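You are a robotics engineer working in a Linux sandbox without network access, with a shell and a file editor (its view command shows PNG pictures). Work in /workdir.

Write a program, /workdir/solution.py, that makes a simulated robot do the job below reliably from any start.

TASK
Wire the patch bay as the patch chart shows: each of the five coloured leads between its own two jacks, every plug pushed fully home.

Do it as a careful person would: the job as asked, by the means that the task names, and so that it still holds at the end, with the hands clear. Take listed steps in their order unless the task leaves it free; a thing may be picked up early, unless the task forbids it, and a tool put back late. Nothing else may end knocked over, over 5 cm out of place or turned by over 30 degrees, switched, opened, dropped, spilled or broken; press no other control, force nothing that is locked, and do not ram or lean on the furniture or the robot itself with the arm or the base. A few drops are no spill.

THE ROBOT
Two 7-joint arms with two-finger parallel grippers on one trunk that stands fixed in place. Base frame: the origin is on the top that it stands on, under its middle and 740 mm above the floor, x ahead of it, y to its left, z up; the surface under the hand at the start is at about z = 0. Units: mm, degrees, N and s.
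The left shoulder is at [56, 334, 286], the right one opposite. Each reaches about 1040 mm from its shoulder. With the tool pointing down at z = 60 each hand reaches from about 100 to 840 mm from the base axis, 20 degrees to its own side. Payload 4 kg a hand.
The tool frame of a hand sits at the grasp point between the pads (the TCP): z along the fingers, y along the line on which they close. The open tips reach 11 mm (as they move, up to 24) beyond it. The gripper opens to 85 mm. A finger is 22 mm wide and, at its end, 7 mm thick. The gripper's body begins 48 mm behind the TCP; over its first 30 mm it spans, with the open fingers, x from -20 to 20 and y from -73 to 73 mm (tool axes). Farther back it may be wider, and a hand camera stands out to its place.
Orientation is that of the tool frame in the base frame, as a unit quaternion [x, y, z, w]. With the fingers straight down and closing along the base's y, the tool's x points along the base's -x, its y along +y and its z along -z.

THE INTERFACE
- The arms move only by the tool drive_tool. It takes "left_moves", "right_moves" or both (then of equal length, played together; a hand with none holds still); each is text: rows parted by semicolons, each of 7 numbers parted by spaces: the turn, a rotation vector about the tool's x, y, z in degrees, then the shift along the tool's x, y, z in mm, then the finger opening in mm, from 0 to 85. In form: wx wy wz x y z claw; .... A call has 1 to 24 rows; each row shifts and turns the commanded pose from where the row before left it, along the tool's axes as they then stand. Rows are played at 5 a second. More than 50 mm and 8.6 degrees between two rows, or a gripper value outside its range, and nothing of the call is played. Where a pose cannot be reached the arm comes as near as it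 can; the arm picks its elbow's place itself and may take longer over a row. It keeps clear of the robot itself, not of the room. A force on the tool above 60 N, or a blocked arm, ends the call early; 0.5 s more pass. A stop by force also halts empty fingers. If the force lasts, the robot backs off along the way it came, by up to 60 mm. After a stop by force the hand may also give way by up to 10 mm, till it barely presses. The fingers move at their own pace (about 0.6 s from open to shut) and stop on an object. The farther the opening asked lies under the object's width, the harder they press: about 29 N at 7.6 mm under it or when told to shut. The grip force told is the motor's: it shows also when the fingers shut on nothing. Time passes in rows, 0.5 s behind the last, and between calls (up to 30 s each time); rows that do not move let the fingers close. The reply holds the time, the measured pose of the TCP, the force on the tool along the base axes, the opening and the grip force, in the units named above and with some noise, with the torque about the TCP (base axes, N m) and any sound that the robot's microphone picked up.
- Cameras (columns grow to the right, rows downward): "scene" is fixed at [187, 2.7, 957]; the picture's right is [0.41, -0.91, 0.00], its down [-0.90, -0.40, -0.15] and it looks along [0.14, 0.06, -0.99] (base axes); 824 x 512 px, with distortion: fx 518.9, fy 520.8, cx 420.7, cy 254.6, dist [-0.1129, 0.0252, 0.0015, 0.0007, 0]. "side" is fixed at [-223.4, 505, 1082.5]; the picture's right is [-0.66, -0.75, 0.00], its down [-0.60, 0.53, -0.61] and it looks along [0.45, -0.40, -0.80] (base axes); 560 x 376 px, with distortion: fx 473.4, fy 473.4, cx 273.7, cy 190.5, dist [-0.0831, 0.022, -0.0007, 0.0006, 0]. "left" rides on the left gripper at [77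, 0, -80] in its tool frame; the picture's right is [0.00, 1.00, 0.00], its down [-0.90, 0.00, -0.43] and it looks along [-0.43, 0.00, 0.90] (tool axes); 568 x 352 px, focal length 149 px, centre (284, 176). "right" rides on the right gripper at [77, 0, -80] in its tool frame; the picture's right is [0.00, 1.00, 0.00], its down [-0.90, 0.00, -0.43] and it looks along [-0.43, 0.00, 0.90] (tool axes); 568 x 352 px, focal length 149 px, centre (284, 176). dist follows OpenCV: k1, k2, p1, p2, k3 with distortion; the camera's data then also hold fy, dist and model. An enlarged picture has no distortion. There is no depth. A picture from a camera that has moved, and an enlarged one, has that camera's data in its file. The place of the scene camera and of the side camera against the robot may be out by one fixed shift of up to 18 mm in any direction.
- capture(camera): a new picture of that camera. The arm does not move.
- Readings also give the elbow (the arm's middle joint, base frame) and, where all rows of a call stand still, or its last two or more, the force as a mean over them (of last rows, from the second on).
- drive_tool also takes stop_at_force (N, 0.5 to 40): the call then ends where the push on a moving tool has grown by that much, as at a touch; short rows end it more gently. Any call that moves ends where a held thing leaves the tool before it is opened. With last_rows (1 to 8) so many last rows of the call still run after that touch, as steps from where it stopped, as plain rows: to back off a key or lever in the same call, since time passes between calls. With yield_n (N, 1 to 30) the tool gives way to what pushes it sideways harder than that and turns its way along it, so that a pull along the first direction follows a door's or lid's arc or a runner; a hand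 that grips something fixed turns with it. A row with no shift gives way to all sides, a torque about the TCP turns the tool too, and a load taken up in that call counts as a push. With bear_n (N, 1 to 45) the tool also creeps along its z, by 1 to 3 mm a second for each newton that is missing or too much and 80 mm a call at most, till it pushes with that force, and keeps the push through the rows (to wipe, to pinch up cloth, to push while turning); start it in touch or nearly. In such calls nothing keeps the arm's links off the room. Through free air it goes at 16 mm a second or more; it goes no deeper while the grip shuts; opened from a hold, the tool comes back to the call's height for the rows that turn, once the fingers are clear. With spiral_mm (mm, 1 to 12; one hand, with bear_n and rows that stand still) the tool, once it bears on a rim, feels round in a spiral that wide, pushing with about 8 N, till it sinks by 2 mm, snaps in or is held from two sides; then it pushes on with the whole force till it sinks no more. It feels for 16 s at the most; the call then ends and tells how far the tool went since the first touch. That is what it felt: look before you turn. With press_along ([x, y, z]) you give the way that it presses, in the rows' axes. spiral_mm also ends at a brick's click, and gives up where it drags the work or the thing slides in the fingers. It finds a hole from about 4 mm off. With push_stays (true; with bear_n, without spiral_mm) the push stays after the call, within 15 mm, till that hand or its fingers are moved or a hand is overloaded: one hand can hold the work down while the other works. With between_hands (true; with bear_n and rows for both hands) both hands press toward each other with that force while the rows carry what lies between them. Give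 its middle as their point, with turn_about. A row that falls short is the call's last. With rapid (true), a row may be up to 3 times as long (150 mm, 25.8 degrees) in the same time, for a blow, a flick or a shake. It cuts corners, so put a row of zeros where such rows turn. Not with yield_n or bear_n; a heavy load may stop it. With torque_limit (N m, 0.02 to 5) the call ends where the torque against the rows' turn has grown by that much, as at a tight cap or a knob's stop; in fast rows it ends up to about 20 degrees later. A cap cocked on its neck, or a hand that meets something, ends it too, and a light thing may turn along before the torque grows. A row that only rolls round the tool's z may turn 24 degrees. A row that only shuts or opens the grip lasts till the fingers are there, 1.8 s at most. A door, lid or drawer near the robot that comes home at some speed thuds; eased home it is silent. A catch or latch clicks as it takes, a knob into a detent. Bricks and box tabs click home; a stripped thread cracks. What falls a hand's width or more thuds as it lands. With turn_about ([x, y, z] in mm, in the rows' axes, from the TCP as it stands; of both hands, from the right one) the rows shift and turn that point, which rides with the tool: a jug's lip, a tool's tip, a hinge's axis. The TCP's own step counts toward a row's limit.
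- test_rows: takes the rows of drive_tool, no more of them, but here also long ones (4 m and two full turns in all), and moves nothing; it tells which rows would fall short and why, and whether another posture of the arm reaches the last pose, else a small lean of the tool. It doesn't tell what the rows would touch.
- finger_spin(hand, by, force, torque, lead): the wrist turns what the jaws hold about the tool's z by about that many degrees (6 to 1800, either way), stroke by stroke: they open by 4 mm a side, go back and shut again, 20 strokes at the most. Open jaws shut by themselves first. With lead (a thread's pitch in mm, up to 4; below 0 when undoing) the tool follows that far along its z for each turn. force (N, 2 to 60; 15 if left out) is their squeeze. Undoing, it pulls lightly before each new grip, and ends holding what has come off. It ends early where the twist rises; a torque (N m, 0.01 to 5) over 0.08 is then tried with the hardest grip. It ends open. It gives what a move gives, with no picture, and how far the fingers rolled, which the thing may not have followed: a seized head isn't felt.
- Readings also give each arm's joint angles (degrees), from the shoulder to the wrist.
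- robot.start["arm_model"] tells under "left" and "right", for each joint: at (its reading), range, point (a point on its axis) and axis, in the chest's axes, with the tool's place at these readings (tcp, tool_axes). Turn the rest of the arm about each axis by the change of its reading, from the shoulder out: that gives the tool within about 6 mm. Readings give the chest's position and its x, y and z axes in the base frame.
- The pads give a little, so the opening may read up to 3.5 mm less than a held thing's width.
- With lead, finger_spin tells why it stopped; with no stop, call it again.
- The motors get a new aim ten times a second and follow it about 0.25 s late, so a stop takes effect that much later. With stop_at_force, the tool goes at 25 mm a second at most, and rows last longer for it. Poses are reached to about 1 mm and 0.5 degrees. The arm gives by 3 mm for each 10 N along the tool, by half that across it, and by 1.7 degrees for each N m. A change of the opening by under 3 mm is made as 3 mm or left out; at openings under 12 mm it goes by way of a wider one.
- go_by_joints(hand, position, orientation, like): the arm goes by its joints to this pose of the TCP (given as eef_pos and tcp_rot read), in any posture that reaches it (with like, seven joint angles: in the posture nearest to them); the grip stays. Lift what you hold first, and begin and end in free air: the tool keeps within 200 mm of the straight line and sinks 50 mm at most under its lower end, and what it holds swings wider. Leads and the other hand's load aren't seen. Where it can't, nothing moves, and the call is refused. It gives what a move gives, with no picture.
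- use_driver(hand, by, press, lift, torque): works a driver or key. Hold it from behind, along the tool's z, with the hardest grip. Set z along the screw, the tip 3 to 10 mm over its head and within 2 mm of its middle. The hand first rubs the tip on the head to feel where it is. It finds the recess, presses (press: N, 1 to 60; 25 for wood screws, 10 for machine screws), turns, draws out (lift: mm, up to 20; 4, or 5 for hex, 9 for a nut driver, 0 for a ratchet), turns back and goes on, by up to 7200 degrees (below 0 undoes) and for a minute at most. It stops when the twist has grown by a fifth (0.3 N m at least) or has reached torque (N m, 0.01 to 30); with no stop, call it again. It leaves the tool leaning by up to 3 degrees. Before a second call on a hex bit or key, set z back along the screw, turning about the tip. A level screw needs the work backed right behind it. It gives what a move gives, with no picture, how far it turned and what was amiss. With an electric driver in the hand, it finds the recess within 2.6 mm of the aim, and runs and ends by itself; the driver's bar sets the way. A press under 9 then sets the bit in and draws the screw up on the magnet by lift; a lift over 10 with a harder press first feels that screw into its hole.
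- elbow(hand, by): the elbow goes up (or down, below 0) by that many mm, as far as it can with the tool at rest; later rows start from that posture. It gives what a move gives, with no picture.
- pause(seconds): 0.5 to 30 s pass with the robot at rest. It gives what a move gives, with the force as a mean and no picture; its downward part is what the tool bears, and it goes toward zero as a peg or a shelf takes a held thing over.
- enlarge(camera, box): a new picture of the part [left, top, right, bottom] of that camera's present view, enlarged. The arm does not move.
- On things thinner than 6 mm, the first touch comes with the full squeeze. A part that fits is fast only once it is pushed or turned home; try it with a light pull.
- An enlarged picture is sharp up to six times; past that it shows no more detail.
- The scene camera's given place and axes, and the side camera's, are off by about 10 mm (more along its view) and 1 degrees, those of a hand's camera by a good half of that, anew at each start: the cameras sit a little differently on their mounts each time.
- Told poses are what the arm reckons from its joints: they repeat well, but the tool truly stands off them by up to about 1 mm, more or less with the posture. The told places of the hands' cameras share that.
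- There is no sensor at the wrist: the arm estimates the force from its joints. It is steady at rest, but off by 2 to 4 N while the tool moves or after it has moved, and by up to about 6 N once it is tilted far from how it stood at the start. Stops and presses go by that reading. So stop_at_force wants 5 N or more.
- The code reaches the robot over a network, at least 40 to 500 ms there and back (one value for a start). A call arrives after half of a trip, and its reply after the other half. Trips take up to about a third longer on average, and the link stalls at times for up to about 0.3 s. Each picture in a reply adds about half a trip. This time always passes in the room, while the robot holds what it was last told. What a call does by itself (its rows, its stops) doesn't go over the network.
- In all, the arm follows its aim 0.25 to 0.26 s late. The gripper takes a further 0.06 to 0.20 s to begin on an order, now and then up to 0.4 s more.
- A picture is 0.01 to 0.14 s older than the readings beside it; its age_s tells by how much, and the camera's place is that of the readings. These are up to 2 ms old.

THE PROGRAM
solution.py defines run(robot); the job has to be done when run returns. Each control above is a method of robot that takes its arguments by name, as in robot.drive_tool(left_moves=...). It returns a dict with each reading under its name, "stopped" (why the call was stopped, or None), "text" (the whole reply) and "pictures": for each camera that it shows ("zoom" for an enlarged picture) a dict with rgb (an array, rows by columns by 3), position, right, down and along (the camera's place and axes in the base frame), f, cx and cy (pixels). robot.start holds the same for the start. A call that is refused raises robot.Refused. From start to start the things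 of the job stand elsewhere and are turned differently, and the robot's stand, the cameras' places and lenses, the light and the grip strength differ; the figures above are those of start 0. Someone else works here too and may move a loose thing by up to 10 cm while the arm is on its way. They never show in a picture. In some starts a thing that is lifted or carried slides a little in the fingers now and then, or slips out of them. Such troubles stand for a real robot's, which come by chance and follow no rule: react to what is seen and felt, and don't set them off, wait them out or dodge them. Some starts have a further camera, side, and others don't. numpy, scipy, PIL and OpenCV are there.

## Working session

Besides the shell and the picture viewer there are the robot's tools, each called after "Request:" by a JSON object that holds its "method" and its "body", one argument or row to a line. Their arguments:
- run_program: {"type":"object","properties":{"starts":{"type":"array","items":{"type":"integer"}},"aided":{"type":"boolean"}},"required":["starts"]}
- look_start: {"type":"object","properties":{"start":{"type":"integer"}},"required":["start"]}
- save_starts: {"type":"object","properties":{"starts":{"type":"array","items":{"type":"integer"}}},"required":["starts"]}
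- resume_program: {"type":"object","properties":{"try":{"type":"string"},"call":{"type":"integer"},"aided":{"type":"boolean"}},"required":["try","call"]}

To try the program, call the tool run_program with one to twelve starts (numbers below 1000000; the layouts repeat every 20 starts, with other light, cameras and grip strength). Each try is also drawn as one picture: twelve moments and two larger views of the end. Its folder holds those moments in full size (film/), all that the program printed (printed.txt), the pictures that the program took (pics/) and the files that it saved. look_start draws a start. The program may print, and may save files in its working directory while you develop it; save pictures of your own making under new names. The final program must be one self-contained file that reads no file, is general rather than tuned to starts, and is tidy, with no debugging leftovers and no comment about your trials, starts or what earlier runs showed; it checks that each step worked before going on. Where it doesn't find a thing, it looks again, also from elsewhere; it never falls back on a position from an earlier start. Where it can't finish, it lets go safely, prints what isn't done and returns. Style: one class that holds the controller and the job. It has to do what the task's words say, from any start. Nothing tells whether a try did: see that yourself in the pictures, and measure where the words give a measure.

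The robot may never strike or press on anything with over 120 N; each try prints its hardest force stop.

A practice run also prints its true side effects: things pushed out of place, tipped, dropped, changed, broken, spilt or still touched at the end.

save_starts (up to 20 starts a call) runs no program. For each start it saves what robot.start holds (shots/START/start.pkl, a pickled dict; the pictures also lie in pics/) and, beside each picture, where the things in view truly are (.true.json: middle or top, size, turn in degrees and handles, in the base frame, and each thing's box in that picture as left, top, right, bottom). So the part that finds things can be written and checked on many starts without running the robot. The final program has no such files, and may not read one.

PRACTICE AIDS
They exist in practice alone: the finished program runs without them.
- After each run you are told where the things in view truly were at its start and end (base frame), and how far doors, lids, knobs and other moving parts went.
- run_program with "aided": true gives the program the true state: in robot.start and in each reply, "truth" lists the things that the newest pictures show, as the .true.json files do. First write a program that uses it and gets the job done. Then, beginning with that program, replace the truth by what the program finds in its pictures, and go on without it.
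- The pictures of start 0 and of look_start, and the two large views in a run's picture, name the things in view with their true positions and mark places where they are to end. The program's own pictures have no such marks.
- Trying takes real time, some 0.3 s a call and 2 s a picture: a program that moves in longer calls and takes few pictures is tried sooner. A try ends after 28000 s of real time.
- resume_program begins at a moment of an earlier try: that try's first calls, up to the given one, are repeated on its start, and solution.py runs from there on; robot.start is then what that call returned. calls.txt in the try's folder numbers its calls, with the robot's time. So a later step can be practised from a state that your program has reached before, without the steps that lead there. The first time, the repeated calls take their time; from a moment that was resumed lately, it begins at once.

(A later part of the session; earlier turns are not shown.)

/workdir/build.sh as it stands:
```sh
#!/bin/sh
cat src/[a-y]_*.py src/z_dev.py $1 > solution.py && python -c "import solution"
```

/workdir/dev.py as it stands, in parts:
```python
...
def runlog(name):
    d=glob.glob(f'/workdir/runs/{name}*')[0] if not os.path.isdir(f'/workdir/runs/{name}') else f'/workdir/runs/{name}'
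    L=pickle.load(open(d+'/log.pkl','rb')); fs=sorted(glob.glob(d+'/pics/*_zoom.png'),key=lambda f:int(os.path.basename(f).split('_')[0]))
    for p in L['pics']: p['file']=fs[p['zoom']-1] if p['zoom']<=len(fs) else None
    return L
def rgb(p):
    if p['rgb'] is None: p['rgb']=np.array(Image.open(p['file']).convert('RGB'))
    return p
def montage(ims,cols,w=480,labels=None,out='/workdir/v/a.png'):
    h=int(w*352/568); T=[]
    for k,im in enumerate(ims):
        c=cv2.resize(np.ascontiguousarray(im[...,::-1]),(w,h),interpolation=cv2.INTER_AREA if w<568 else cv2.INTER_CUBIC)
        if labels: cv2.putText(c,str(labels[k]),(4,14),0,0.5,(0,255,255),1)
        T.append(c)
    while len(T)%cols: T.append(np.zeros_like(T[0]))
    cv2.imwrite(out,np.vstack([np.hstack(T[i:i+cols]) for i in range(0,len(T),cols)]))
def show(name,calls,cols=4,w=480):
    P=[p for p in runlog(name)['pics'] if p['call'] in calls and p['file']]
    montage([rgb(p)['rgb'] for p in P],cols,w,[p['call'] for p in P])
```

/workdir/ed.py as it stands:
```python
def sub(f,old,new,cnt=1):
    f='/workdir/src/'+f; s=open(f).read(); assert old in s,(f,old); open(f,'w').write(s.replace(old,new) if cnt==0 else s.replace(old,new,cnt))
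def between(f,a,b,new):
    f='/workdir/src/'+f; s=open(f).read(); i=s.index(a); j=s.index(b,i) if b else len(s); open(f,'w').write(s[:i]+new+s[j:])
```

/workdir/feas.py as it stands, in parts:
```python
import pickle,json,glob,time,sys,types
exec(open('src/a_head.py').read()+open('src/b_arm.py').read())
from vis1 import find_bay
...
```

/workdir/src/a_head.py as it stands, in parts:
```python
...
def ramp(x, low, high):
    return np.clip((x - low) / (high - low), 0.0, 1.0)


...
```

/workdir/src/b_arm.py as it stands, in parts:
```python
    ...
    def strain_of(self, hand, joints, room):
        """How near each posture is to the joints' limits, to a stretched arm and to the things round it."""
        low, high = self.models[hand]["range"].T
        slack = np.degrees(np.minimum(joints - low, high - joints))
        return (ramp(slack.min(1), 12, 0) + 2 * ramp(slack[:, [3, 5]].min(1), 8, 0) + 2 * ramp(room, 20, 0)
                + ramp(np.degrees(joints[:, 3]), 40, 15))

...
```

```bash
cd /workdir; export OMP_NUM_THREADS=1 OPENBLAS_NUM_THREADS=1; cat > /tmp/e4.py <<'E'
from ed import *
sub('b_arm.py','''to a stretched arm and to the things round it."""''','''to a straight elbow or wrist and to the things round it."""''')
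sub('b_arm.py','''                + ramp(np.degrees(joints[:, 3]), 40, 15))''','''                + ramp(np.degrees(joints[:, 3]), 40, 15) + ramp(np.degrees(np.abs(joints[:, 5])), 18, 3))''')
E
PYTHONPATH=. python /tmp/e4.py; (python t_plan.py 8 > /tmp/p1.txt 2>&1 &); python t_plan.py 10 > /tmp/p2.txt 2>&1; sleep 5; cat /tmp/p1.txt /tmp/p2.txt; ./build.sh
```

```text
start 8
  order w0.0 r0.5 g0.2 b1.3 y0.1 47s
  white  l c1.3 a55 r0 h-77 lift480 | show first l j1 c0.3 -120/42 z165 s-45 | catch c3.5 22>42 a35  | in1 -120  | in11 60  5s
  red    l c0.5 a45 r0 h-97 lift480 | show first l j0 c1.1 -135/42 z245 s-45 | catch c3.7 22>42 a35  | in0 -135  | in10 90  5s
  green  l c0.5 a45 r0 h4 lift480 | show first l j8 c1.6 -120/42 z245 s-45 sw | catch c4.5 22>42 a35  | in8 -120  | in3 60  5s
  blue   r c1.6 a55 r0 h-96 lift480 | show first r j2 c8.8 50/-96 z245 s-45 sw | catch c0.5 -96>-96 a45 | show first l j7 c1.7 -120/42 z245 s-45 | catch c5.4 22>2 a35  | in7 -120 RESWING | in2 105  5s
  yellow r c3.0 a66 r0 h-63 lift480 | show first r j5 c1.9 0/-123 z245 s-45 sw | catch c2.3 -123>-123 a45  | in5 0  | in6 -120  3s
start 10
  order g0.1 b2.1 r0.1 w2.4 y1.4 46s
  green  r c4.2 a66 r8 h-4 lift480 | show first r j3 c2.9 -10/156 z165 s-45 | catch c2.2 156>-164 a45  | in3 30 RESWING | in8 150  4s
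  blue   l c1.0 a55 r0 h-88 lift480 | show first l j7 c3.6 150/44 z165 s-45 sw | catch c5.5 4>4 a35  | in7 150  | in2 90  4s
  red    l c1.3 a55 r0 h-92 lift420 | show first l j0 c1.5 165/16 z165 s-45 sw | catch c1.8 -4>-24 a45  | in0 165  | in10 30  5s
  white  l c2.1 a66 r0 h-98 lift480 | show first l j1 c9.6 -180/16 z245 s-45 sw | catch c1.6 -4>-4 a55  | in1 -180  | in11 15  4s
  yellow r c2.8 a66 r0 h-91 lift480 | show first r j5 c2.7 0/156 z245 s-45 sw | catch c3.7 156>156 a45  | in5 0  | in6 165  3s
```

```bash
cd /workdir; (sleep 200; top -b -n 3 -d 60 | grep -A8 "^top\|PID" | grep -v "^Mi\|^Tasks\|^$" | head -60) > /tmp/top.txt 2>&1 &
echo started
```

```text
started
```

Request:
{"method": "run_program", "body": {
  "starts": [28,30],
  "aided": true
}}

```text
start 28: the program ran to its end; ended at 1021 s after 417 calls; force stops 0; side effects: none; picture: runs/025_start28/film.png
truly, at the start (base frame, mm): red patch lead middle [511.0, 418.0, 3.0]; red plug middle [462.0, 529.0, 7.0], turned -146.0 degrees; red plug middle [428.0, 507.0, 7.0], turned -146.0 degrees; yellow patch lead middle [268.0, 207.0, 3.0]; yellow plug middle [163.0, 269.0, 7.0], turned -111.0 degrees; yellow plug middle [148.0, 232.0, 7.0], turned -112.0 degrees; blue patch lead middle [191.0, 16.0, 3.0]; blue plug middle [138.0, 125.0, 7.0], turned -145.0 degrees; blue plug middle [106.0, 102.0, 7.0], turned -145.0 degrees; green patch lead middle [481.0, 166.0, 3.0]; green plug middle [382.0, 95.0, 7.0], turned -45.0 degrees; green plug middle [410.0, 67.0, 7.0], turned -45.0 degrees; white patch lead middle [418.0, 394.0, 4.0]; white plug middle [322.0, 430.0, 7.0], turned -126.0 degrees; white plug middle [299.0, 398.0, 7.0], turned -126.0 degrees; patch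 chart middle [527.0, -20.0, 133.0], turned -131.0 degrees
truly, at the end (base frame, mm): red patch lead middle [369.0, 318.0, 100.0]; red plug middle [313.0, 257.0, 61.0], turned 89.0 degrees; red plug middle [471.0, 297.0, 60.0], turned -179.0 degrees; yellow patch lead middle [351.0, 267.0, 119.0]; yellow plug middle [305.0, 196.0, 60.0], turned 161.0 degrees; yellow plug middle [447.0, 338.0, 60.0], turned -102.0 degrees; blue patch lead middle [349.0, 292.0, 122.0]; blue plug middle [405.0, 257.0, 61.0], turned 27.0 degrees; blue plug middle [413.0, 318.0, 60.0], turned -176.0 degrees; green patch lead middle [317.0, 272.0, 119.0]; green plug middle [372.0, 236.0, 61.0], turned -27.0 degrees; green plug middle [380.0, 298.0, 60.0], turned 174.0 degrees; white patch lead middle [374.0, 224.0, 88.0]; white plug middle [438.0, 277.0, 60.0], turned 178.0 degrees; white plug middle [280.0, 237.0, 60.0], turned 104.0 degrees; patch chart middle [527.0, -20.0, 133.0], turned -131.0 degrees
15 r1246]   hang  off [ 1.2  0.1 -0.5] tilt 32 fit 0.84 edges 2.41 [2.41, 2.41, 2.41, 2.41, 2.41, 2.41] true tilt 32 err [ 1.2  1.6 -0.5]
[285 t721 r1256]   caught angle 45.0 head 35 [-16.8 -71.5]
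[295 t738 r1299]   push [0.6 8.5 0. ] 2 head 75 [1.1 0.6 2.5 2.5 0.2] 1.53 tilt 2.2 true 3 dcentre [ 0.5 -0.5  0.7]
[307 t762 r1347]   push [ 0.2 13.9  0. ] 7 head -105 [ 0.1  1.1 -0.3  0.5  0.8] 1.60 tilt 0.8 true 0 dcentre [ 0.1  0.7 -0.3]
[309 t767 r1356] WIRE yellow
[309 t767 r1357]  pick left cost 2.3 angle 55.0 roll 0.0 head -62 swing
[326 t828 r1496]  show left first left {'l': (6, -120, 55, ''), 'r': (5, 30, 45, '')} cost 1.5 heads -120/42 z 245 slant -45 swing 
[335 t848 r1530]   hang  off [ 24.6  25.5 -66. ] tilt 35 fit 0.99 edges 2.32 [1.5, 1.62, 1.72, 2.32, 2.32, 2.32] true tilt 35 err [-0.8  0.6 -1.2]
[339 t856 r1545]   hang  off [-0.4  0.7 -0.7] tilt 34 fit 1.09 edges 2.31 [2.31, 2.31, 2.31, 2.31, 2.31, 2.31] true tilt 35 err [-1.3  1.1 -2. ]
[341 t865 r1553]   caught angle 35.0 head 3 [-33.3 -44.7]
[346 t873 r1569]   HOLD NONE [ 2.   0.4  8.7  0.8 -1.9] 0.98 tilt 2.1 true 94 dcentre [-0.7  0.2 13.6]
[348 t875 r1574]   HOLD NONE [11.3  1.6  8.7 -1.8 -1.7] 0.92 tilt 2.6 true 94 dcentre [ 7.8  1.1 13.9]
[348 t875 r1574]   LINE UP FAILED 6 [ 382.   248.2 -139.7] [56.0, 0.32, 0.09] [11.3  1.6  8.7 -1.8 -1.7] 0.92 tilt 2.6 true 94 dcentre [ 7.8  1.1 13.9] 13.6
[348 t875 r1574]   HAND OVER
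[353 t889 r1603]  show right first right {'r': (5, 60, 35, ''), 'l': (6, -120, 45, '')} cost 0.3 heads 60/-123 z 245 slant -45  
[360 t902 r1631]   hang  off [-34.   30.5  10.1] tilt 12 fit 0.87 edges 1.96 [1.95, 1.95, 1.96, 1.96, 1.96, 1.96] true tilt 12 err [12.4 -2.6  5.3]
[364 t909 r1646]   hang  off [-12.3   2.   -4.7] tilt 11 fit 0.96 edges 2.22 [2.22, 2.22, 2.22, 2.22, 2.22, 2.22] true tilt 12 err [ 0.6 -0.4  0.6]
[368 t916 r1659]   hang  off [ 0.2 -0.1  0.1] tilt 11 fit 1.01 edges 2.15 [2.15, 2.15, 2.15, 2.15, 2.15, 2.15] true tilt 12 err [ 0.8 -0.5  0.7]
[370 t924 r1669]   caught angle 45.0 head -123 [  7.8 -47.4]
[377 t931 r1690]   BAY True [-4.6 14.9 -9.4] 0.43
[384 t947 r1714]   push [0.  9.2 0. ] 5 head 75 [0.6 0.1 1.5 0.1 0.2] 1.53 tilt 0.7 true 1 dcentre [ 0.  -0.   1.5]
[394 t968 r1750]   push [-0.3 11.4  0. ] 6 head -120 [-0.4  1.   0.3  0.3  0.3] 1.41 tilt 0.4 true 1 dcentre [ 0.1  0.8 -0.5]
[416 t1015 r1801] inspect 1:0/0.42 11:-3/0.63 0:0/0.82 10:0/0.51 8:0/0.73 3:0/0.69 2:0/0.63 7:0/0.53 5:0/0.79 6:0/0.89   
[417 t1020 r1805] END seated 10 places 5

start 30: the program ran to its end; ended at 990 s after 401 calls; force stops 0; side effects: none; picture: runs/025_start30/film.png
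truly, at the start (base frame, mm): red patch lead middle [408.0, 343.0, 3.0]; red plug middle [287.0, 359.0, 7.0], turned -88.0 degrees; red plug middle [288.0, 319.0, 7.0], turned -88.0 degrees; yellow patch lead middle [273.0, -88.0, 3.0]; yellow plug middle [152.0, -74.0, 7.0], turned -87.0 degrees; yellow plug middle [154.0, -114.0, 7.0], turned -87.0 degrees; blue patch lead middle [324.0, -189.0, 3.0]; blue plug middle [203.0, -182.0, 7.0], turned -84.0 degrees; blue plug middle [207.0, -222.0, 7.0], turned -84.0 degrees; green patch lead middle [431.0, 74.0, 3.0]; green plug middle [411.0, -47.0, 7.0], turned 0.0 degrees; green plug middle [451.0, -47.0, 7.0], turned 0.0 degrees; white patch lead middle [427.0, 240.0, 3.0]; white plug middle [324.0, 264.0, 7.0], turned -94.0 degrees; white plug middle [320.0, 224.0, 7.0], turned -94.0 degrees; patch chart middle [573.0, 102.0, 133.0], turned -90.0 degrees
truly, at the end (base frame, mm): red patch lead middle [261.0, 100.0, 103.0]; red plug middle [282.0, 7.0, 60.0], turned -17.0 degrees; red plug middle [337.0, 161.0, 60.0], turned 143.0 degrees; yellow patch lead middle [263.0, 77.0, 111.0]; yellow plug middle [290.0, 163.0, 60.0], turned 122.0 degrees; yellow plug middle [328.0, -34.0, 60.0], turned -59.0 degrees; blue patch lead middle [318.0, 46.0, 112.0]; blue plug middle [334.0, 83.0, 60.0], turned 150.0 degrees; blue plug middle [287.0, 124.0, 60.0], turned -95.0 degrees; green patch lead middle [357.0, 64.0, 79.0]; green plug middle [286.0, 85.0, 60.0], turned -129.0 degrees; green plug middle [331.0, 44.0, 60.0], turned -91.0 degrees; white patch lead middle [338.0, 35.0, 92.0]; white plug middle [280.0, -32.0, 60.0], turned -83.0 degrees; white plug middle [335.0, 122.0, 60.0], turned -121.0 degrees

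[294 t745 r1371]   BAY True [-36.   25.6 -18.5] 0.41
[294 t745 r1373] survey right [  34. -125.]  y[32,-125,8,-125,-2]
[294 t745 r1373]  pick right cost 3.8 angle 66.0 roll -4.0 head -125 
[304 t768 r1415]   LIFT [153.9  50.5 124.9 130.1  -3.8  23.1] stopped in row 3 (right hand): the force on the tool changed by as much as was asked; the commanded pose now lies on the row's line, as far along as the tool got [-1.2, 1.7, -0.1] 0.0
[306 t772 r1418] WIRE yellow
[312 t777 r1429]   BAY True [-27.3  33.7 -20.6] 0.45
[312 t777 r1431] survey right [237.  83.]  y[46,125,17,133,-19]
[317 t788 r1446] survey right [ 47. 123.]  y[47,124,18,133,-19]
[317 t788 r1447]  pick right cost 0.9 angle 55.0 roll 0.0 head 133 
[329 t834 r1557]  show right first right {'r': (5, 75, 55, ''), 'l': (6, -165, 45, '')} cost 1.9 heads 75/-165 z 245 slant -45 swing 
[337 t849 r1580]   hang  off [20.  30.2 -3.2] tilt 27 fit 0.95 edges 2.30 [2.29, 2.29, 2.3, 2.3, 2.3, 2.3] true tilt 27 err [-1.1  1.3 -0.1]
[341 t857 r1591]   hang  off [ 1.5 -0.5  1.3] tilt 27 fit 1.04 edges 2.31 [2.31, 2.31, 2.31, 2.31, 2.31, 2.31] true tilt 27 err [0.3 0.8 1.2]
[343 t864 r1599]   caught angle 45.0 head -165 [ 19.8 -27.7]
[348 t871 r1616]   HOLD  [-2.5 -0.3  5.3 29.2 -0.6] 1.08 tilt 29.1 true 35 dcentre [-1.7 -0.3  6.2]
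[348 t871 r1616]   LINE UP FAILED 5 [ 251.5   96.2 -124.6] 0.34 [-2.5 -0.3  5.3 29.2 -0.6] 1.08 tilt 29.1 true 35 dcentre [-1.7 -0.3  6.2] 14.1
[348 t871 r1616]   HAND OVER
[353 t886 r1647]  show left first left {'l': (6, -165, 45, ''), 'r': (5, 75, 45, '')} cost 0.6 heads -165/55 z 165 slant -45  
[360 t901 r1679]   hang  off [-73.3   0.9   3.1] tilt 24 fit 0.98 edges 2.23 [1.6, 2.23, 2.23, 2.23, 2.23, 2.23] true tilt 25 err [-1.4  0.1 -1. ]
[364 t908 r1690]   hang  off [0.9 0.4 0.5] tilt 25 fit 1.01 edges 2.17 [2.17, 2.17, 2.17, 2.17, 2.17, 2.17] true tilt 25 err [-0.6  0.4 -0.5]
[366 t914 r1695]   caught angle 45.0 head 55 [-20.  -57.9]
[373 t921 r1714]   BAY True [ 55.4 -29.9  31.3] 0.37
[377 t933 r1734]   push [-0.1 17.3  0. ] 6 head 165 [ 0.2 -0.9  0.4  0.1  0.3] 1.51 tilt 0.2 true 1 dcentre [-0.9 -1.  -0.1]
[382 t942 r1750]   HOLD  [-0.1 -0.2  0.  -0.7  0.5] 1.15 tilt 0.8 true 1 dcentre [ 0.1 -0.2  1.2]
[387 t951 r1771]   push [-0.4 13.1  0. ] 5 head 30 [-0.1 -0.2  0.  -0.7  0.5] 1.15 tilt 0.8 true 1 dcentre [ 0.1 -0.2  1.2]
[399 t980 r1801] inspect 8:0/0.93 3:0/0.73 7:0/0.79 2:0/0.78 0:0/0.76 10:0/0.81 11:0/0.86 1:0/0.59 6:0/0.83 5:0/0.71   
[401 t990 r1809] END seated 10 places 7
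```

```bash
cd /workdir; cat /tmp/top.txt | head -30; cut -c1-260 runs/025_start30/printed.txt
```

```text
top - 18:59:29 up  8:37,  0 users,  load average: 1.04, 0.87, 1.12
%Cpu(s): 97.7 us,  2.3 sy,  0.0 ni,  0.0 id,  0.0 wa,  0.0 hi,  0.0 si,  0.0 st 
  PID USER      PR  NI    VIRT    RES    SHR S  %CPU  %MEM     TIME+ COMMAND
 6822 agent     20   0  531272 143404  60696 R 100.2   3.5   0:34.55 python3.13
 6831 agent     20   0  532312 144780  61096 R  90.7   3.5   0:45.71 python3.13
    1 root      10 -10   69672  15880   9928 S   0.0   0.4   1:45.22 process_a+
    2 root      20   0       0      0      0 S   0.0   0.0   0:00.00 kthreadd
    3 root      20   0       0      0      0 S   0.0   0.0   0:00.00 pool_work+
    4 root       0 -20       0      0      0 I   0.0   0.0   0:00.00 kworker/R+
    5 root       0 -20       0      0      0 I   0.0   0.0   0:00.00 kworker/R+
    6 root       0 -20       0      0      0 I   0.0   0.0   0:00.00 kworker/R+
--
top - 19:00:29 up  8:38,  0 users,  load average: 0.82, 0.87, 1.10
%Cpu(s): 45.5 us,  0.3 sy,  0.0 ni, 54.0 id,  0.0 wa,  0.0 hi,  0.0 si,  0.1 st 
  PID USER      PR  NI    VIRT    RES    SHR S  %CPU  %MEM     TIME+ COMMAND
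 6822 agent     20   0  534344 145796  60736 S  57.4   3.6   1:09.04 python3.13
 6831 agent     20   0  535612 147324  61104 S  33.0   3.6   1:05.53 python3.13
 6263 root      20   0       0      0      0 I   0.6   0.0   0:12.01 kdamond.0
  439 root      20   0   22668  16960   5548 S   0.5   0.4   3:10.51 python3.13
    1 root      10 -10   69676  15884   9928 S   0.3   0.4   1:45.40 process_a+
 6828 agent     20   0   19584  15864   8728 S   0.2   0.4   0:00.36 python3.13
 6819 agent     20   0   19584  15832   8696 S   0.1   0.4   0:00.35 python3.13
   15 root      20   0       0      0      0 I   0.0   0.0   0:02.64 rcu_preem+
--
top - 19:01:29 up  8:39,  0 users,  load average: 0.34, 0.72, 1.03
%Cpu(s):  9.7 us,  0.4 sy,  0.0 ni, 89.8 id,  0.0 wa,  0.0 hi,  0.0 si,  0.0 st 
  PID USER      PR  NI    VIRT    RES    SHR S  %CPU  %MEM     TIME+ COMMAND
 6831 agent     20   0  533936 146156  61364 S  13.1   3.6   1:13.39 python3.13
 6822 agent     20   0  536520 147976  60736 S   5.7   3.6   1:12.47 python3.13
  439 root      20   0   22668  16960   5548 S   0.6   0.4   3:10.87 python3.13
[14 t40 r45] calib left True res 0.24 [-0.46, -0.56, -3.84, 0.03, -0.37, 0.59] [311.6  38.  -86.5]
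[31 t88 r88] calib right True res 0.17 [-1.05, -2.2, 24.35, 0.01, 0.19, -0.32] [312.7  38.4 -85.9]
[38 t99 r103] survey right [224. -39.]  g[84,133,7,-4,1] g[81,93,8,-4,3] b[251,-112,8,-87,-3] b[211,-114,7,-87,0] y[141,-157,7,-92,-1] y[101,-156,8,-91,-2]
[43 t109 r115] survey right [-224.  -40.]  g[85,131,7,-4,1] g[83,91,8,-4,3] b[252,-113,8,-87,-3] b[213,-115,7,-87,0] w[-183,31,8,-98,2] w[-222,36,8,-98,3] r[-320,7,7,-91,1] r[-281,5,8,-91,2] y[143,-159,7,-91,-1] y[103,-157,8,-91,-2]
[43 t109 r157] order g0.1 b2.1 r0.0 w2.4 y1.4
[43 t109 r157] WIRE green
[44 t142 r173]  pick right cost 2.2 angle 66.0 roll 0.0 head -4 
[55 t179 r224]  show right first right {'r': (3, 30, 66, ''), 'l': (8, 150, 45, '')} cost 2.3 heads 30/156 z 165 slant -45  
[63 t195 r245]   hang  off [-2.3 29.  10.6] tilt 3 fit 0.74 edges 1.90 [1.88, 1.88, 1.89, 1.9, 1.9, 1.9] true tilt 3 err [-1.6  1.7 -0.4]
[67 t200 r254]   hang  off [ 1.  -0.3  0.8] tilt 3 fit 0.83 edges 2.06 [1.53, 2.06, 2.06, 2.06, 2.06, 2.06] true tilt 3 err [-0.6  1.4  0.4]
[69 t207 r261]   caught angle 45.0 head 156 [ -1.8 -46.9]
[75 t213 r276]   LINE UP FAILED 3 [313.9  37.3 -86.2] 0.69 [ 1.7 -0.3  1.   0.9 -0.3] 1.23 tilt 0.8 true 2 dcentre [ 0.1 -0.7  0.7] 13.7
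[75 t213 r276]   HAND OVER
[81 t229 r301]  show left first left {'l': (8, 150, 45, ''), 'r': (3, 15, 45, '')} cost 0.2 heads 150/16 z 165 slant -45  
[88 t241 r330]   hang  off [-5.4 12.  24.8] tilt 30 fit 1.07 edges 2.12 [2.12, 2.12, 2.12, 2.12, 2.12, 2.12] true tilt 29 err [-0.9  0.6 -0.8]
[92 t248 r342]   hang  off [ 0.4  0.2 -0.4] tilt 29 fit 1.11 edges 2.06 [2.06, 2.06, 2.06, 2.06, 2.06, 2.06] true tilt 29 err [-0.5  0.7 -1.3]
[94 t256 r350]   caught angle 45.0 head 17 [ 19.4 -38.9]
[104 t272 r389]   push [-0.1 15.4  0. ] 8 head 150 [-0.2 -0.6  0.7 -1.4  0.2] 1.51 tilt 1.7 true 2 dcentre [-0.3 -0.9 -0.3]
[109 t283 r406]   HOLD  [-0.2  0.1 -0.   0.2  0. ] 1.10 tilt 0.4 true 1 dcentre [ 0.2 -0.3  0.7]
[114 t292 r429]   push [ 0.2 13.4  0. ] 3 head 15 [-0.2  0.1 -0.   0.2  0. ] 1.10 tilt 0.4 true 1 dcentre [ 0.2 -0.3  0.7]
[116 t297 r434] WIRE blue
[116 t297 r436]  pick right cost 0.6 angle 45.0 roll 0.0 head -87 
[127 t341 r521]  show right first right {'r': (7, -90, 45, ''), 'l': (2, 150, 45, '')} cost 3.7 heads -50/156 z 245 slant -45  
[135 t356 r557]   hang  off [ 5.8 13.3 14.8] tilt 3 fit 0.56 edges 2.07 [2.07, 2.07, 2.07, 2.07, 2.07, 2.07] true tilt 4 err [-0.3  1.7 -0.2]
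[139 t363 r571]   hang  off [ 0.4 -0.4  0.4] tilt 4 fit 0.67 edges 2.21 [1.68, 2.21, 2.21, 2.21, 2.21, 2.21] true tilt 4 err [-0.2  1.3  0.2]
[141 t372 r580]   caught angle 45.0 head 156 [  2.8 -45.9]
[151 t388 r616]   push [ 0.1 12.3  0. ] 7 head -90 [ 1.4  0.3 -0.5  0.   0. ] 1.50 tilt 0.1 true 1 dcentre [0.2 1.1 1.2]
[161 t410 r666]   push [ 0.4 16.9  0. ] 2 head 150 [-0.5 -0.8  0.1 -0.1  0.1] 1.50 tilt 0.3 true 1 dcentre [-0.6 -0.7 -0.1]
[163 t414 r675] WIRE red
[163 t414 r676]  pick left cost 1.6 angle 55.0 roll 0.0 head -90 swing
[178 t478 r776]  show left first left {'l': (0, 150, 55, ''), 'r': (10, 15, 45, '')} cost 1.5 heads 150/17 z 165 slant -45 swing 
[185 t492 r796]   hang  off [15.9 -7.6 10.6] tilt 4 fit 1.08 edges 2.17 [2.17, 2.17, 2.17, 2.17, 2.17, 2.17] true tilt 3 err [-1.3  1.1 -1.4]
[189 t497 r805]   hang  off [-0.  -0.1  0.2] tilt 4 fit 1.15 edges 2.16 [2.15, 2.16, 2.16, 2.16, 2.16, 2.16] true tilt 3 err [-1.3  0.8 -1.2]
[191 t504 r812]   caught angle 45.0 head 17 [  4.1 -44.8]
[201 t520 r853]   push [-0.4 14.8  0. ] 0 head 150 [-1.6 -0.5  0.5  0.6  1. ] 1.37 tilt 1.1 true 1 dcentre [-0.7 -0.4  0.8]
[211 t540 r914]   push [ 0.2 13.3  0. ] 10 head 15 [-0.1 -0.1  0.1  0.3 -0.2] 1.22 tilt 0.2 true 0 dcentre [-0.8 -0.2  1.2]
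[213 t545 r926] WIRE white
[214 t549 r933]  pick left cost 2.2 angle 55.0 roll 0.0 head -98 
[227 t598 r1031]  show left first left {'l': (11, -90, 55, ''), 'r': (1, 90, 35, '')} cost 9.1 heads -90/16 z 165 slant -45 swing 
[228 t599 r1034]   CATCH FAILED [(222, 14, 27, ''), (223, 14, 420, ''), (223, 14, 420, ''), (227, 14, 465, ''), (228, 40, 402, '')]
[229 t602 r1041]  show left first left {'l': (11, -90, 55, ''), 'r': (1, 90, 35, '')} cost 8.0 heads -90/43 z 245 slant -45  
[237 t616 r1083]   hang  off [-23.1  13.2   2.4] tilt 6 fit 0.95 edges 2.07 [1.42, 1.64, 2.07, 2.07, 2.07, 2.07] true tilt 6 err [ 4.  -1.9  2.4]
[241 t623 r1098]   hang  off [-5.6  1.4 -3.1] tilt 5 fit 1.04 edges 2.27 [1.3, 2.27, 2.27, 2.27, 2.27, 2.27] true tilt 6 err [-1.3 -0.4 -0.7]
[243 t631 r1109]   caught angle 35.0 head 4 [ -5.9 -37.1]
[253 t648 r1164]   push [-0.2 15.3  0. ] 11 head -75 [-0.8  0.3 -0.6  0.4  0.1] 1.57 tilt 0.3 true 1 dcentre [-0.2 -0.1  0.2]
[264 t674 r1228]   push [ 0.4 12.8  0. ] 1 head 90 [ 1.1  0.  -1.5  1.7 -0.7] 1.31 tilt 1.7 true 1 dcentre [0.6 0.1 1.2]
[266 t679 r1238] WIRE yellow
[266 t679 r1239]  pick right cost 2.5 angle 55.0 roll -4.0 head -91 swing
[279 t714 r1309]   LIFT [ 178.2 -112.   313.4 -177.6   -0.4   34.4] stopped in row 8 (right hand): the force on the tool changed by as much as was asked; the commanded pose now lies on the row's line, as far along as the tool got [0.9, 2.7, -12.4] 14.1
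    !! call 280 stopped (right hand): the held thing left the tool; the commanded pose is now the measured one
    !! call 280 heard: thud
stopped (right hand): the held thing left the to
[280 t722 r1335]  show right first right {'r': (5, 15, 55, ''), 'l': (6, 165, 45, '')} cost 3.0 heads 15/155 z 245 slant -45 swing FAILED
[282 t725 r1339] WIRE yellow
[288 t733 r1354] survey right [225. -40.]  y[-36,-163,7,-144,0]
[294 t745 r1371]   BAY True [-36.   25.6 -18.5] 0.41
[294 t745 r1373] survey right [  34. -125.]  y[32,-125,8,-125,-2]
[294 t745 r1373]  pick right cost 3.8 angle 66.0 roll -4.0 head -125 
[304 t768 r1415]   LIFT [153.9  50.5 124.9 130.1  -3.8  23.1] stopped in row 3 (right hand): the force on the tool changed by as much as was asked; the commanded pose now lies on the row's line, as far along as the tool got [-1.2, 1.7, -0.1] 0.0
[306 t772 r1418] WIRE yellow
[312 t777 r1429]   BAY True [-27.3  33.7 -20.6] 0.45
[312 t777 r1431] survey right [237.  83.]  y[46,125,17,133,-19]
[317 t788 r1446] survey right [ 47. 123.]  y[47,124,18,133,-19]
[317 t788 r1447]  pick right cost 0.9 angle 55.0 roll 0.0 head 133 
[329 t834 r1557]  show right first right {'r': (5, 75, 55, ''), 'l': (6, -165, 45, '')} cost 1.9 heads 75/-165 z 245 slant -45 swing 
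[337 t849 r1580]   hang  off [20.  30.2 -3.2] tilt 27 fit 0.95 edges 2.30 [2.29, 2.29, 2.3, 2.3, 2.3, 2.3] true tilt 27 err [-1.1  1.3 -0.1]
[341 t857 r1591]   hang  off [ 1.5 -0.5  1.3] tilt 27 fit 1.04 edges 2.31 [2.31, 2.31, 2.31, 2.31, 2.31, 2.31] true tilt 27 err [0.3 0.8 1.2]
[343 t864 r1599]   caught angle 45.0 head -165 [ 19.8 -27.7]
[348 t871 r1616]   HOLD  [-2.5 -0.3  5.3 29.2 -0.6] 1.08 tilt 29.1 true 35 dcentre [-1.7 -0.3  6.2]
[348 t871 r1616]   LINE UP FAILED 5 [ 251.5   96.2 -124.6] 0.34 [-2.5 -0.3  5.3 29.2 -0.6] 1.08 tilt 29.1 true 35 dcentre [-1.7 -0.3  6.2] 14.1
[348 t871 r1616]   HAND OVER
[353 t886 r1647]  show left first left {'l': (6, -165, 45, ''), 'r': (5, 75, 45, '')} cost 0.6 heads -165/55 z 165 slant -45  
[360 t901 r1679]   hang  off [-73.3   0.9   3.1] tilt 24 fit 0.98 edges 2.23 [1.6, 2.23, 2.23, 2.23, 2.23, 2.23] true tilt 25 err [-1.4  0.1 -1. ]
[364 t908 r1690]   hang  off [0.9 0.4 0.5] tilt 25 fit 1.01 edges 2.17 [2.17, 2.17, 2.17, 2.17, 2.17, 2.17] true tilt 25 err [-0.6  0.4 -0.5]
[366 t914 r1695]   caught angle 45.0 head 55 [-20.  -57.9]
[373 t921 r1714]   BAY True [ 55.4 -29.9  31.3] 0.37
[377 t933 r1734]   push [-0.1 17.3  0. ] 6 head 165 [ 0.2 -0.9  0.4  0.1  0.3] 1.51 tilt 0.2 true 1 dcentre [-0.9 -1.  -0.1]
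[382 t942 r1750]   HOLD  [-0.1 -0.2  0.  -0.7  0.5] 1.15 tilt 0.8 true 1 dcentre [ 0.1 -0.2  1.2]
[387 t951 r1771]   push [-0.4 13.1  0. ] 5 head 30 [-0.1 -0.2  0.  -0.7  0.5] 1.15 tilt 0.8 true 1 dcentre [ 0.1 -0.2  1.2]
[399 t980 r1801] inspect 8:0/0.93 3:0/0.73 7:0/0.79 2:0/0.78 0:0/0.76 10:0/0.81 11:0/0.86 1:0/0.59 6:0/0.83 5:0/0.71   
[401 t990 r1809] END seated 10 places 7
```

View /workdir/runs/025_start30/film.png

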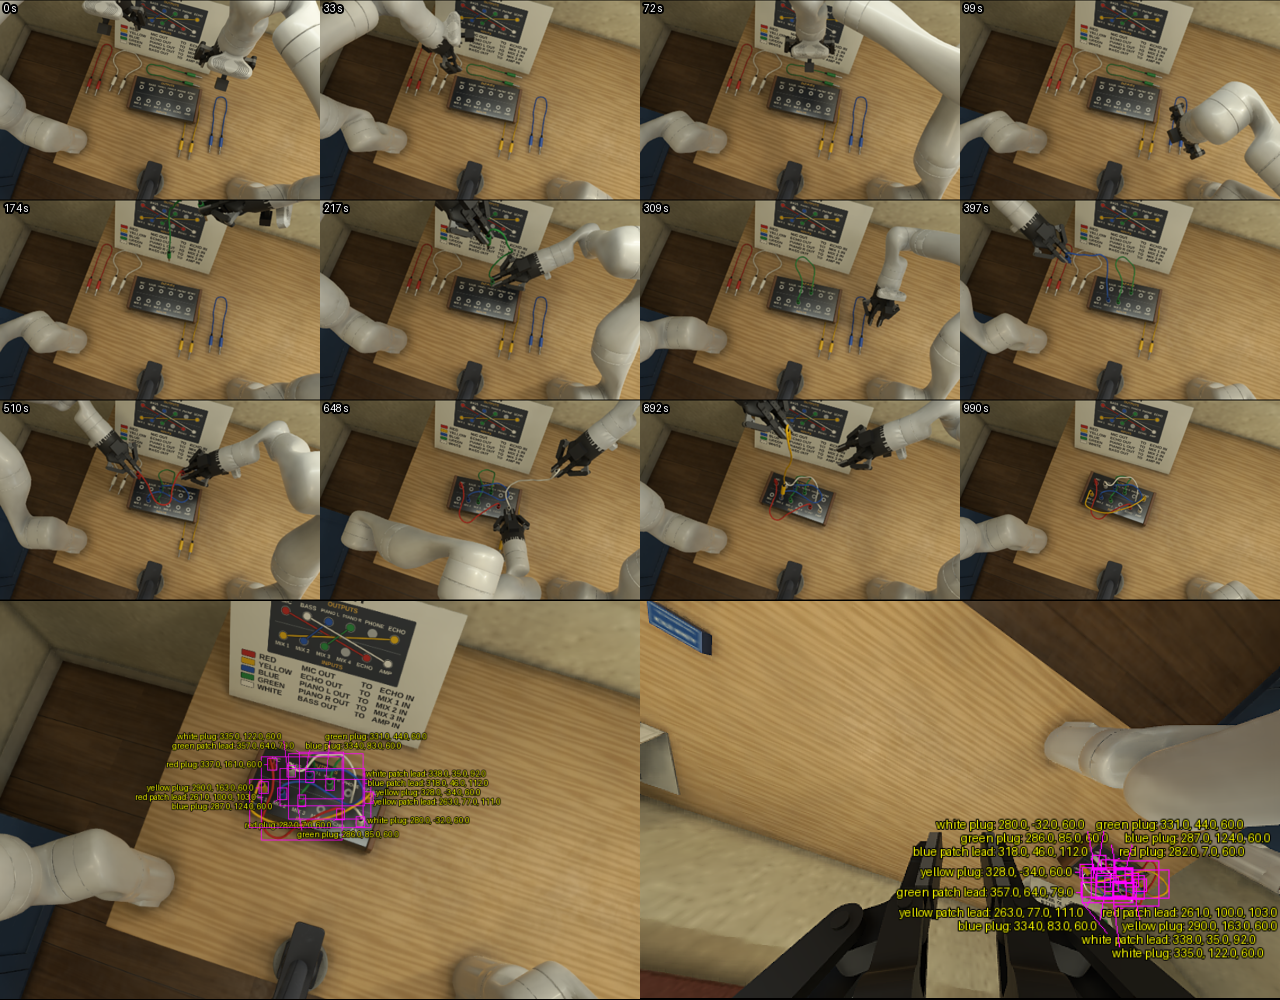

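```bash
cd /workdir; export OMP_NUM_THREADS=1 OPENBLAS_NUM_THREADS=1; (for i in 0 1 2 3 4 5 6 7 9 11 12 13 14 15 16 17 18 19; do python t_plan.py $i; done > /tmp/pall.txt 2>&1 &) ; python - <<'E'
from dev import *
L=runlog('025_start30')
for p in L['pics']:
    if p['call']>260 and p['call']<380:
        b=[t for t in p['truth'] if t['name']=='patch bay']
        print(p['call'],p['bay'],b and (b[0]['centre'],b[0].get('yaw')), [(t['centre']) for t in p['truth'] if t['name']=='yellow plug'])
show('025_start30',[268,270,272,284,286,288,292,293,294,299,302,310,311,312,315,317,346,347,348,372,373],cols=4,w=400)
E
```

```text
272 [314.15  38.77 -86.06] ([313.0, 38.0, 27.0], -86.0) [[153.0, -74.0, 7.0], [154.0, -114.0, 7.0]]
274 [314.15  38.77 -86.06] ([313.0, 38.0, 27.0], -86.0) [[153.0, -74.0, 7.0], [154.0, -114.0, 7.0]]
275 [314.15  38.77 -86.06] ([313.0, 38.0, 27.0], -86.0) [[153.0, -74.0, 7.0], [154.0, -114.0, 7.0]]
286 [312.58  38.4  -85.4 ] ([277.0, 63.0, 27.0], -104.0) [[141.0, 70.0, 7.0], [402.0, -17.0, 14.0]]
288 [312.58  38.4  -85.4 ] ([277.0, 63.0, 27.0], -104.0) [[141.0, 70.0, 7.0], [402.0, -17.0, 14.0]]
291 [312.58  38.4  -85.4 ] ([277.0, 63.0, 27.0], -104.0) [[141.0, 70.0, 7.0], [402.0, -17.0, 14.0]]
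293 [312.58  38.4  -85.4 ] ([277.0, 63.0, 27.0], -104.0) [[141.0, 70.0, 7.0], [402.0, -17.0, 14.0]]
294 [312.58  38.4  -85.4 ] ([277.0, 63.0, 27.0], -104.0) [[141.0, 70.0, 7.0], [402.0, -17.0, 14.0]]
297 [ 276.6    63.97 -103.92] ([277.0, 63.0, 27.0], -104.0) [[141.0, 70.0, 7.0], [402.0, -17.0, 14.0]]
299 [ 276.6    63.97 -103.92] ([277.0, 63.0, 27.0], -104.0) [[141.0, 70.0, 7.0], [402.0, -17.0, 14.0]]
300 [ 276.6    63.97 -103.92] ([277.0, 63.0, 27.0], -104.0) [[141.0, 70.0, 7.0], [402.0, -17.0, 14.0]]
309 [ 276.48   63.87 -103.96] ([250.0, 98.0, 27.0], -125.0) [[58.0, 105.0, 8.0], [336.0, -10.0, 14.0]]
311 [ 276.48   63.87 -103.96] ([250.0, 98.0, 27.0], -125.0) [[58.0, 105.0, 8.0], [336.0, -10.0, 14.0]]
312 [ 276.48   63.87 -103.96] ([250.0, 98.0, 27.0], -125.0) [[58.0, 105.0, 8.0], [336.0, -10.0, 14.0]]
315 [ 249.18   97.6  -124.57] [] [[58.0, 105.0, 8.0], [336.0, -10.0, 14.0]]
317 [ 249.18   97.6  -124.57] [] [[58.0, 105.0, 8.0], [336.0, -10.0, 14.0]]
320 [ 250.81   97.81 -124.33] ([250.0, 98.0, 27.0], -125.0) [[58.0, 105.0, 8.0], [336.0, -10.0, 14.0]]
322 [ 250.81   97.81 -124.33] ([250.0, 98.0, 27.0], -125.0) [[58.0, 105.0, 8.0], [336.0, -10.0, 14.0]]
323 [ 250.81   97.81 -124.33] ([250.0, 98.0, 27.0], -125.0) [[58.0, 105.0, 8.0], [336.0, -10.0, 14.0]]
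335 [ 251.5    96.17 -124.63] ([308.0, 65.0, 27.0], -93.0) [[245.0, 177.0, 233.0], [302.0, 103.0, 522.0]]
337 [ 251.5    96.17 -124.63] ([308.0, 65.0, 27.0], -93.0) [[245.0, 177.0, 233.0], [302.0, 103.0, 522.0]]
339 [ 251.5    96.17 -124.63] ([308.0, 65.0, 27.0], -93.0) [[245.0, 177.0, 233.0], [302.0, 103.0, 522.0]]
341 [ 251.5    96.17 -124.63] ([308.0, 65.0, 27.0], -93.0) [[245.0, 177.0, 233.0], [302.0, 103.0, 522.0]]
348 [ 251.5    96.17 -124.63] ([308.0, 65.0, 27.0], -93.0) [[267.0, 143.0, 235.0], [219.0, -2.0, 175.0]]
358 [ 251.5    96.17 -124.63] [] [[355.0, 95.0, 433.0], [311.0, 118.0, 160.0]]
360 [ 251.5    96.17 -124.63] ([308.0, 65.0, 27.0], -93.0) [[355.0, 95.0, 433.0], [311.0, 118.0, 160.0]]
362 [ 251.5    96.17 -124.63] ([308.0, 65.0, 27.0], -93.0) [[355.0, 95.0, 433.0], [311.0, 118.0, 160.0]]
364 [ 251.5    96.17 -124.63] ([308.0, 65.0, 27.0], -93.0) [[355.0, 95.0, 433.0], [311.0, 118.0, 160.0]]
371 [ 251.5    96.17 -124.63] ([308.0, 65.0, 27.0], -93.0) [[288.0, 190.0, 172.0], [338.0, 48.0, 156.0]]
372 [ 251.5    96.17 -124.63] ([308.0, 65.0, 27.0], -93.0) [[288.0, 190.0, 172.0], [338.0, 48.0, 156.0]]
373 [ 251.5    96.17 -124.63] ([308.0, 65.0, 27.0], -93.0) [[288.0, 190.0, 172.0], [338.0, 48.0, 156.0]]
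```

View /workdir/v/a.png

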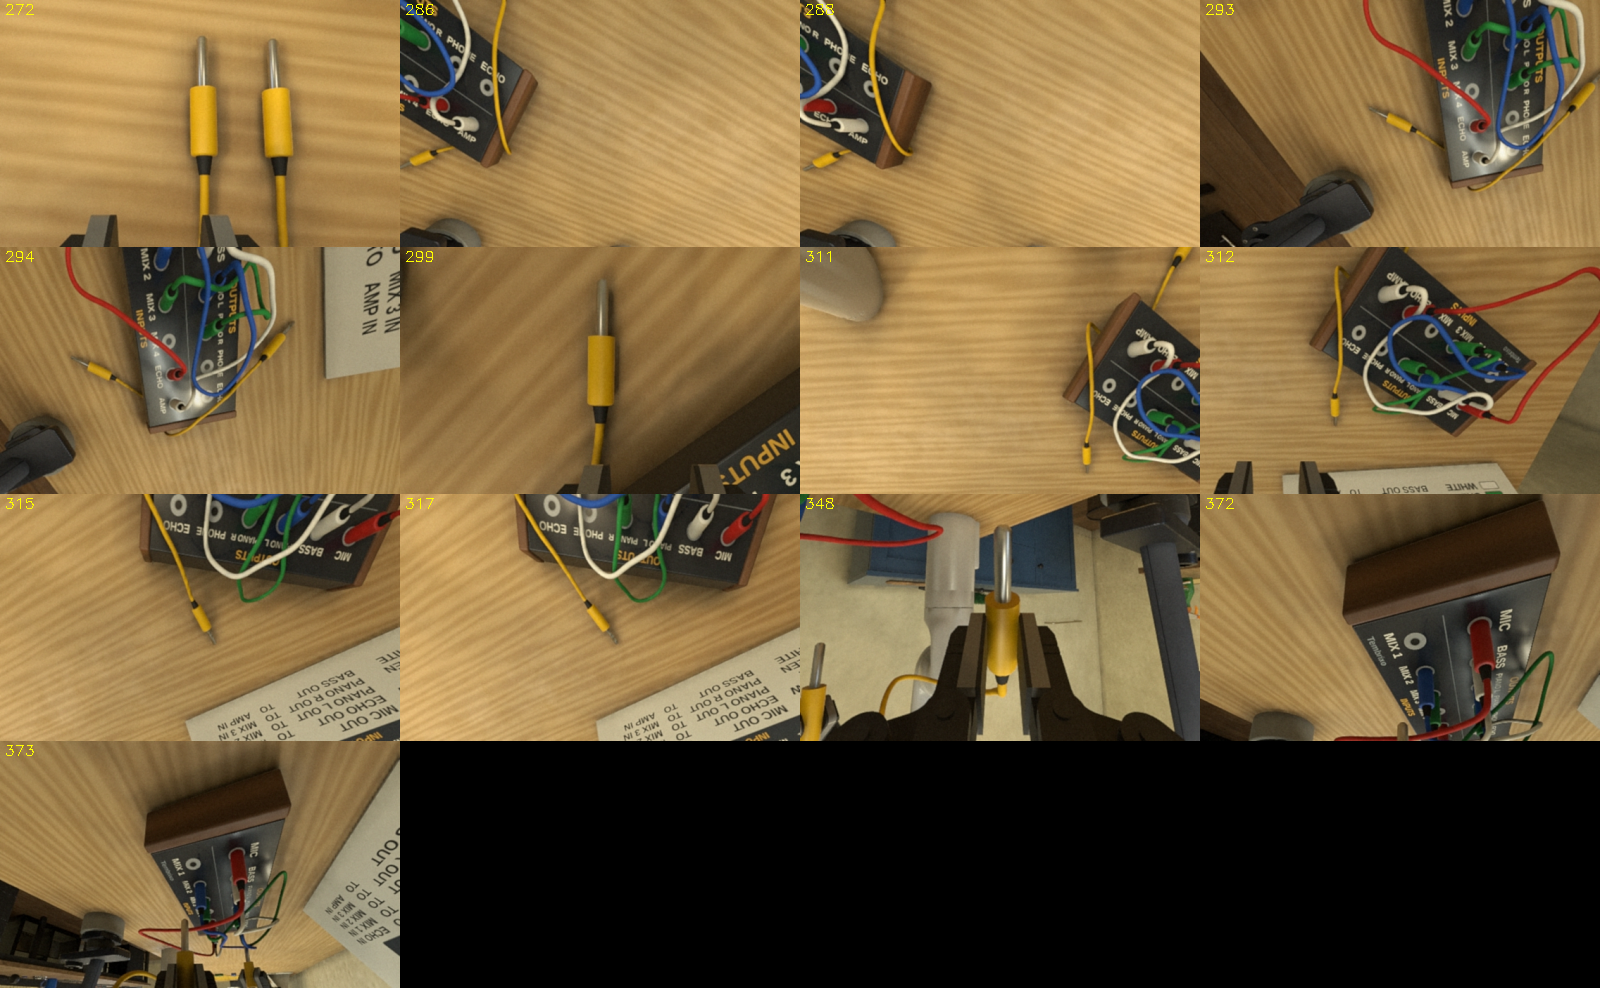

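```bash
cd /workdir; export OMP_NUM_THREADS=1 OPENBLAS_NUM_THREADS=1; python - <<'E'
from dev import *
L=runlog('025_start30')
print([p['call'] for p in L['pics']][:30])
P=[p for p in L['pics'] if p['call']<=40]
montage([rgb(p)['rgb'] for p in P],4,480,[p['call'] for p in P])
E
```

```text
[3, 5, 7, 9, 12, 14, 18, 20, 25, 27, 29, 31, 33, 36, 38, 41, 43, 47, 49, 50, 61, 63, 65, 67, 74, 75, 86, 88, 90, 92]
```

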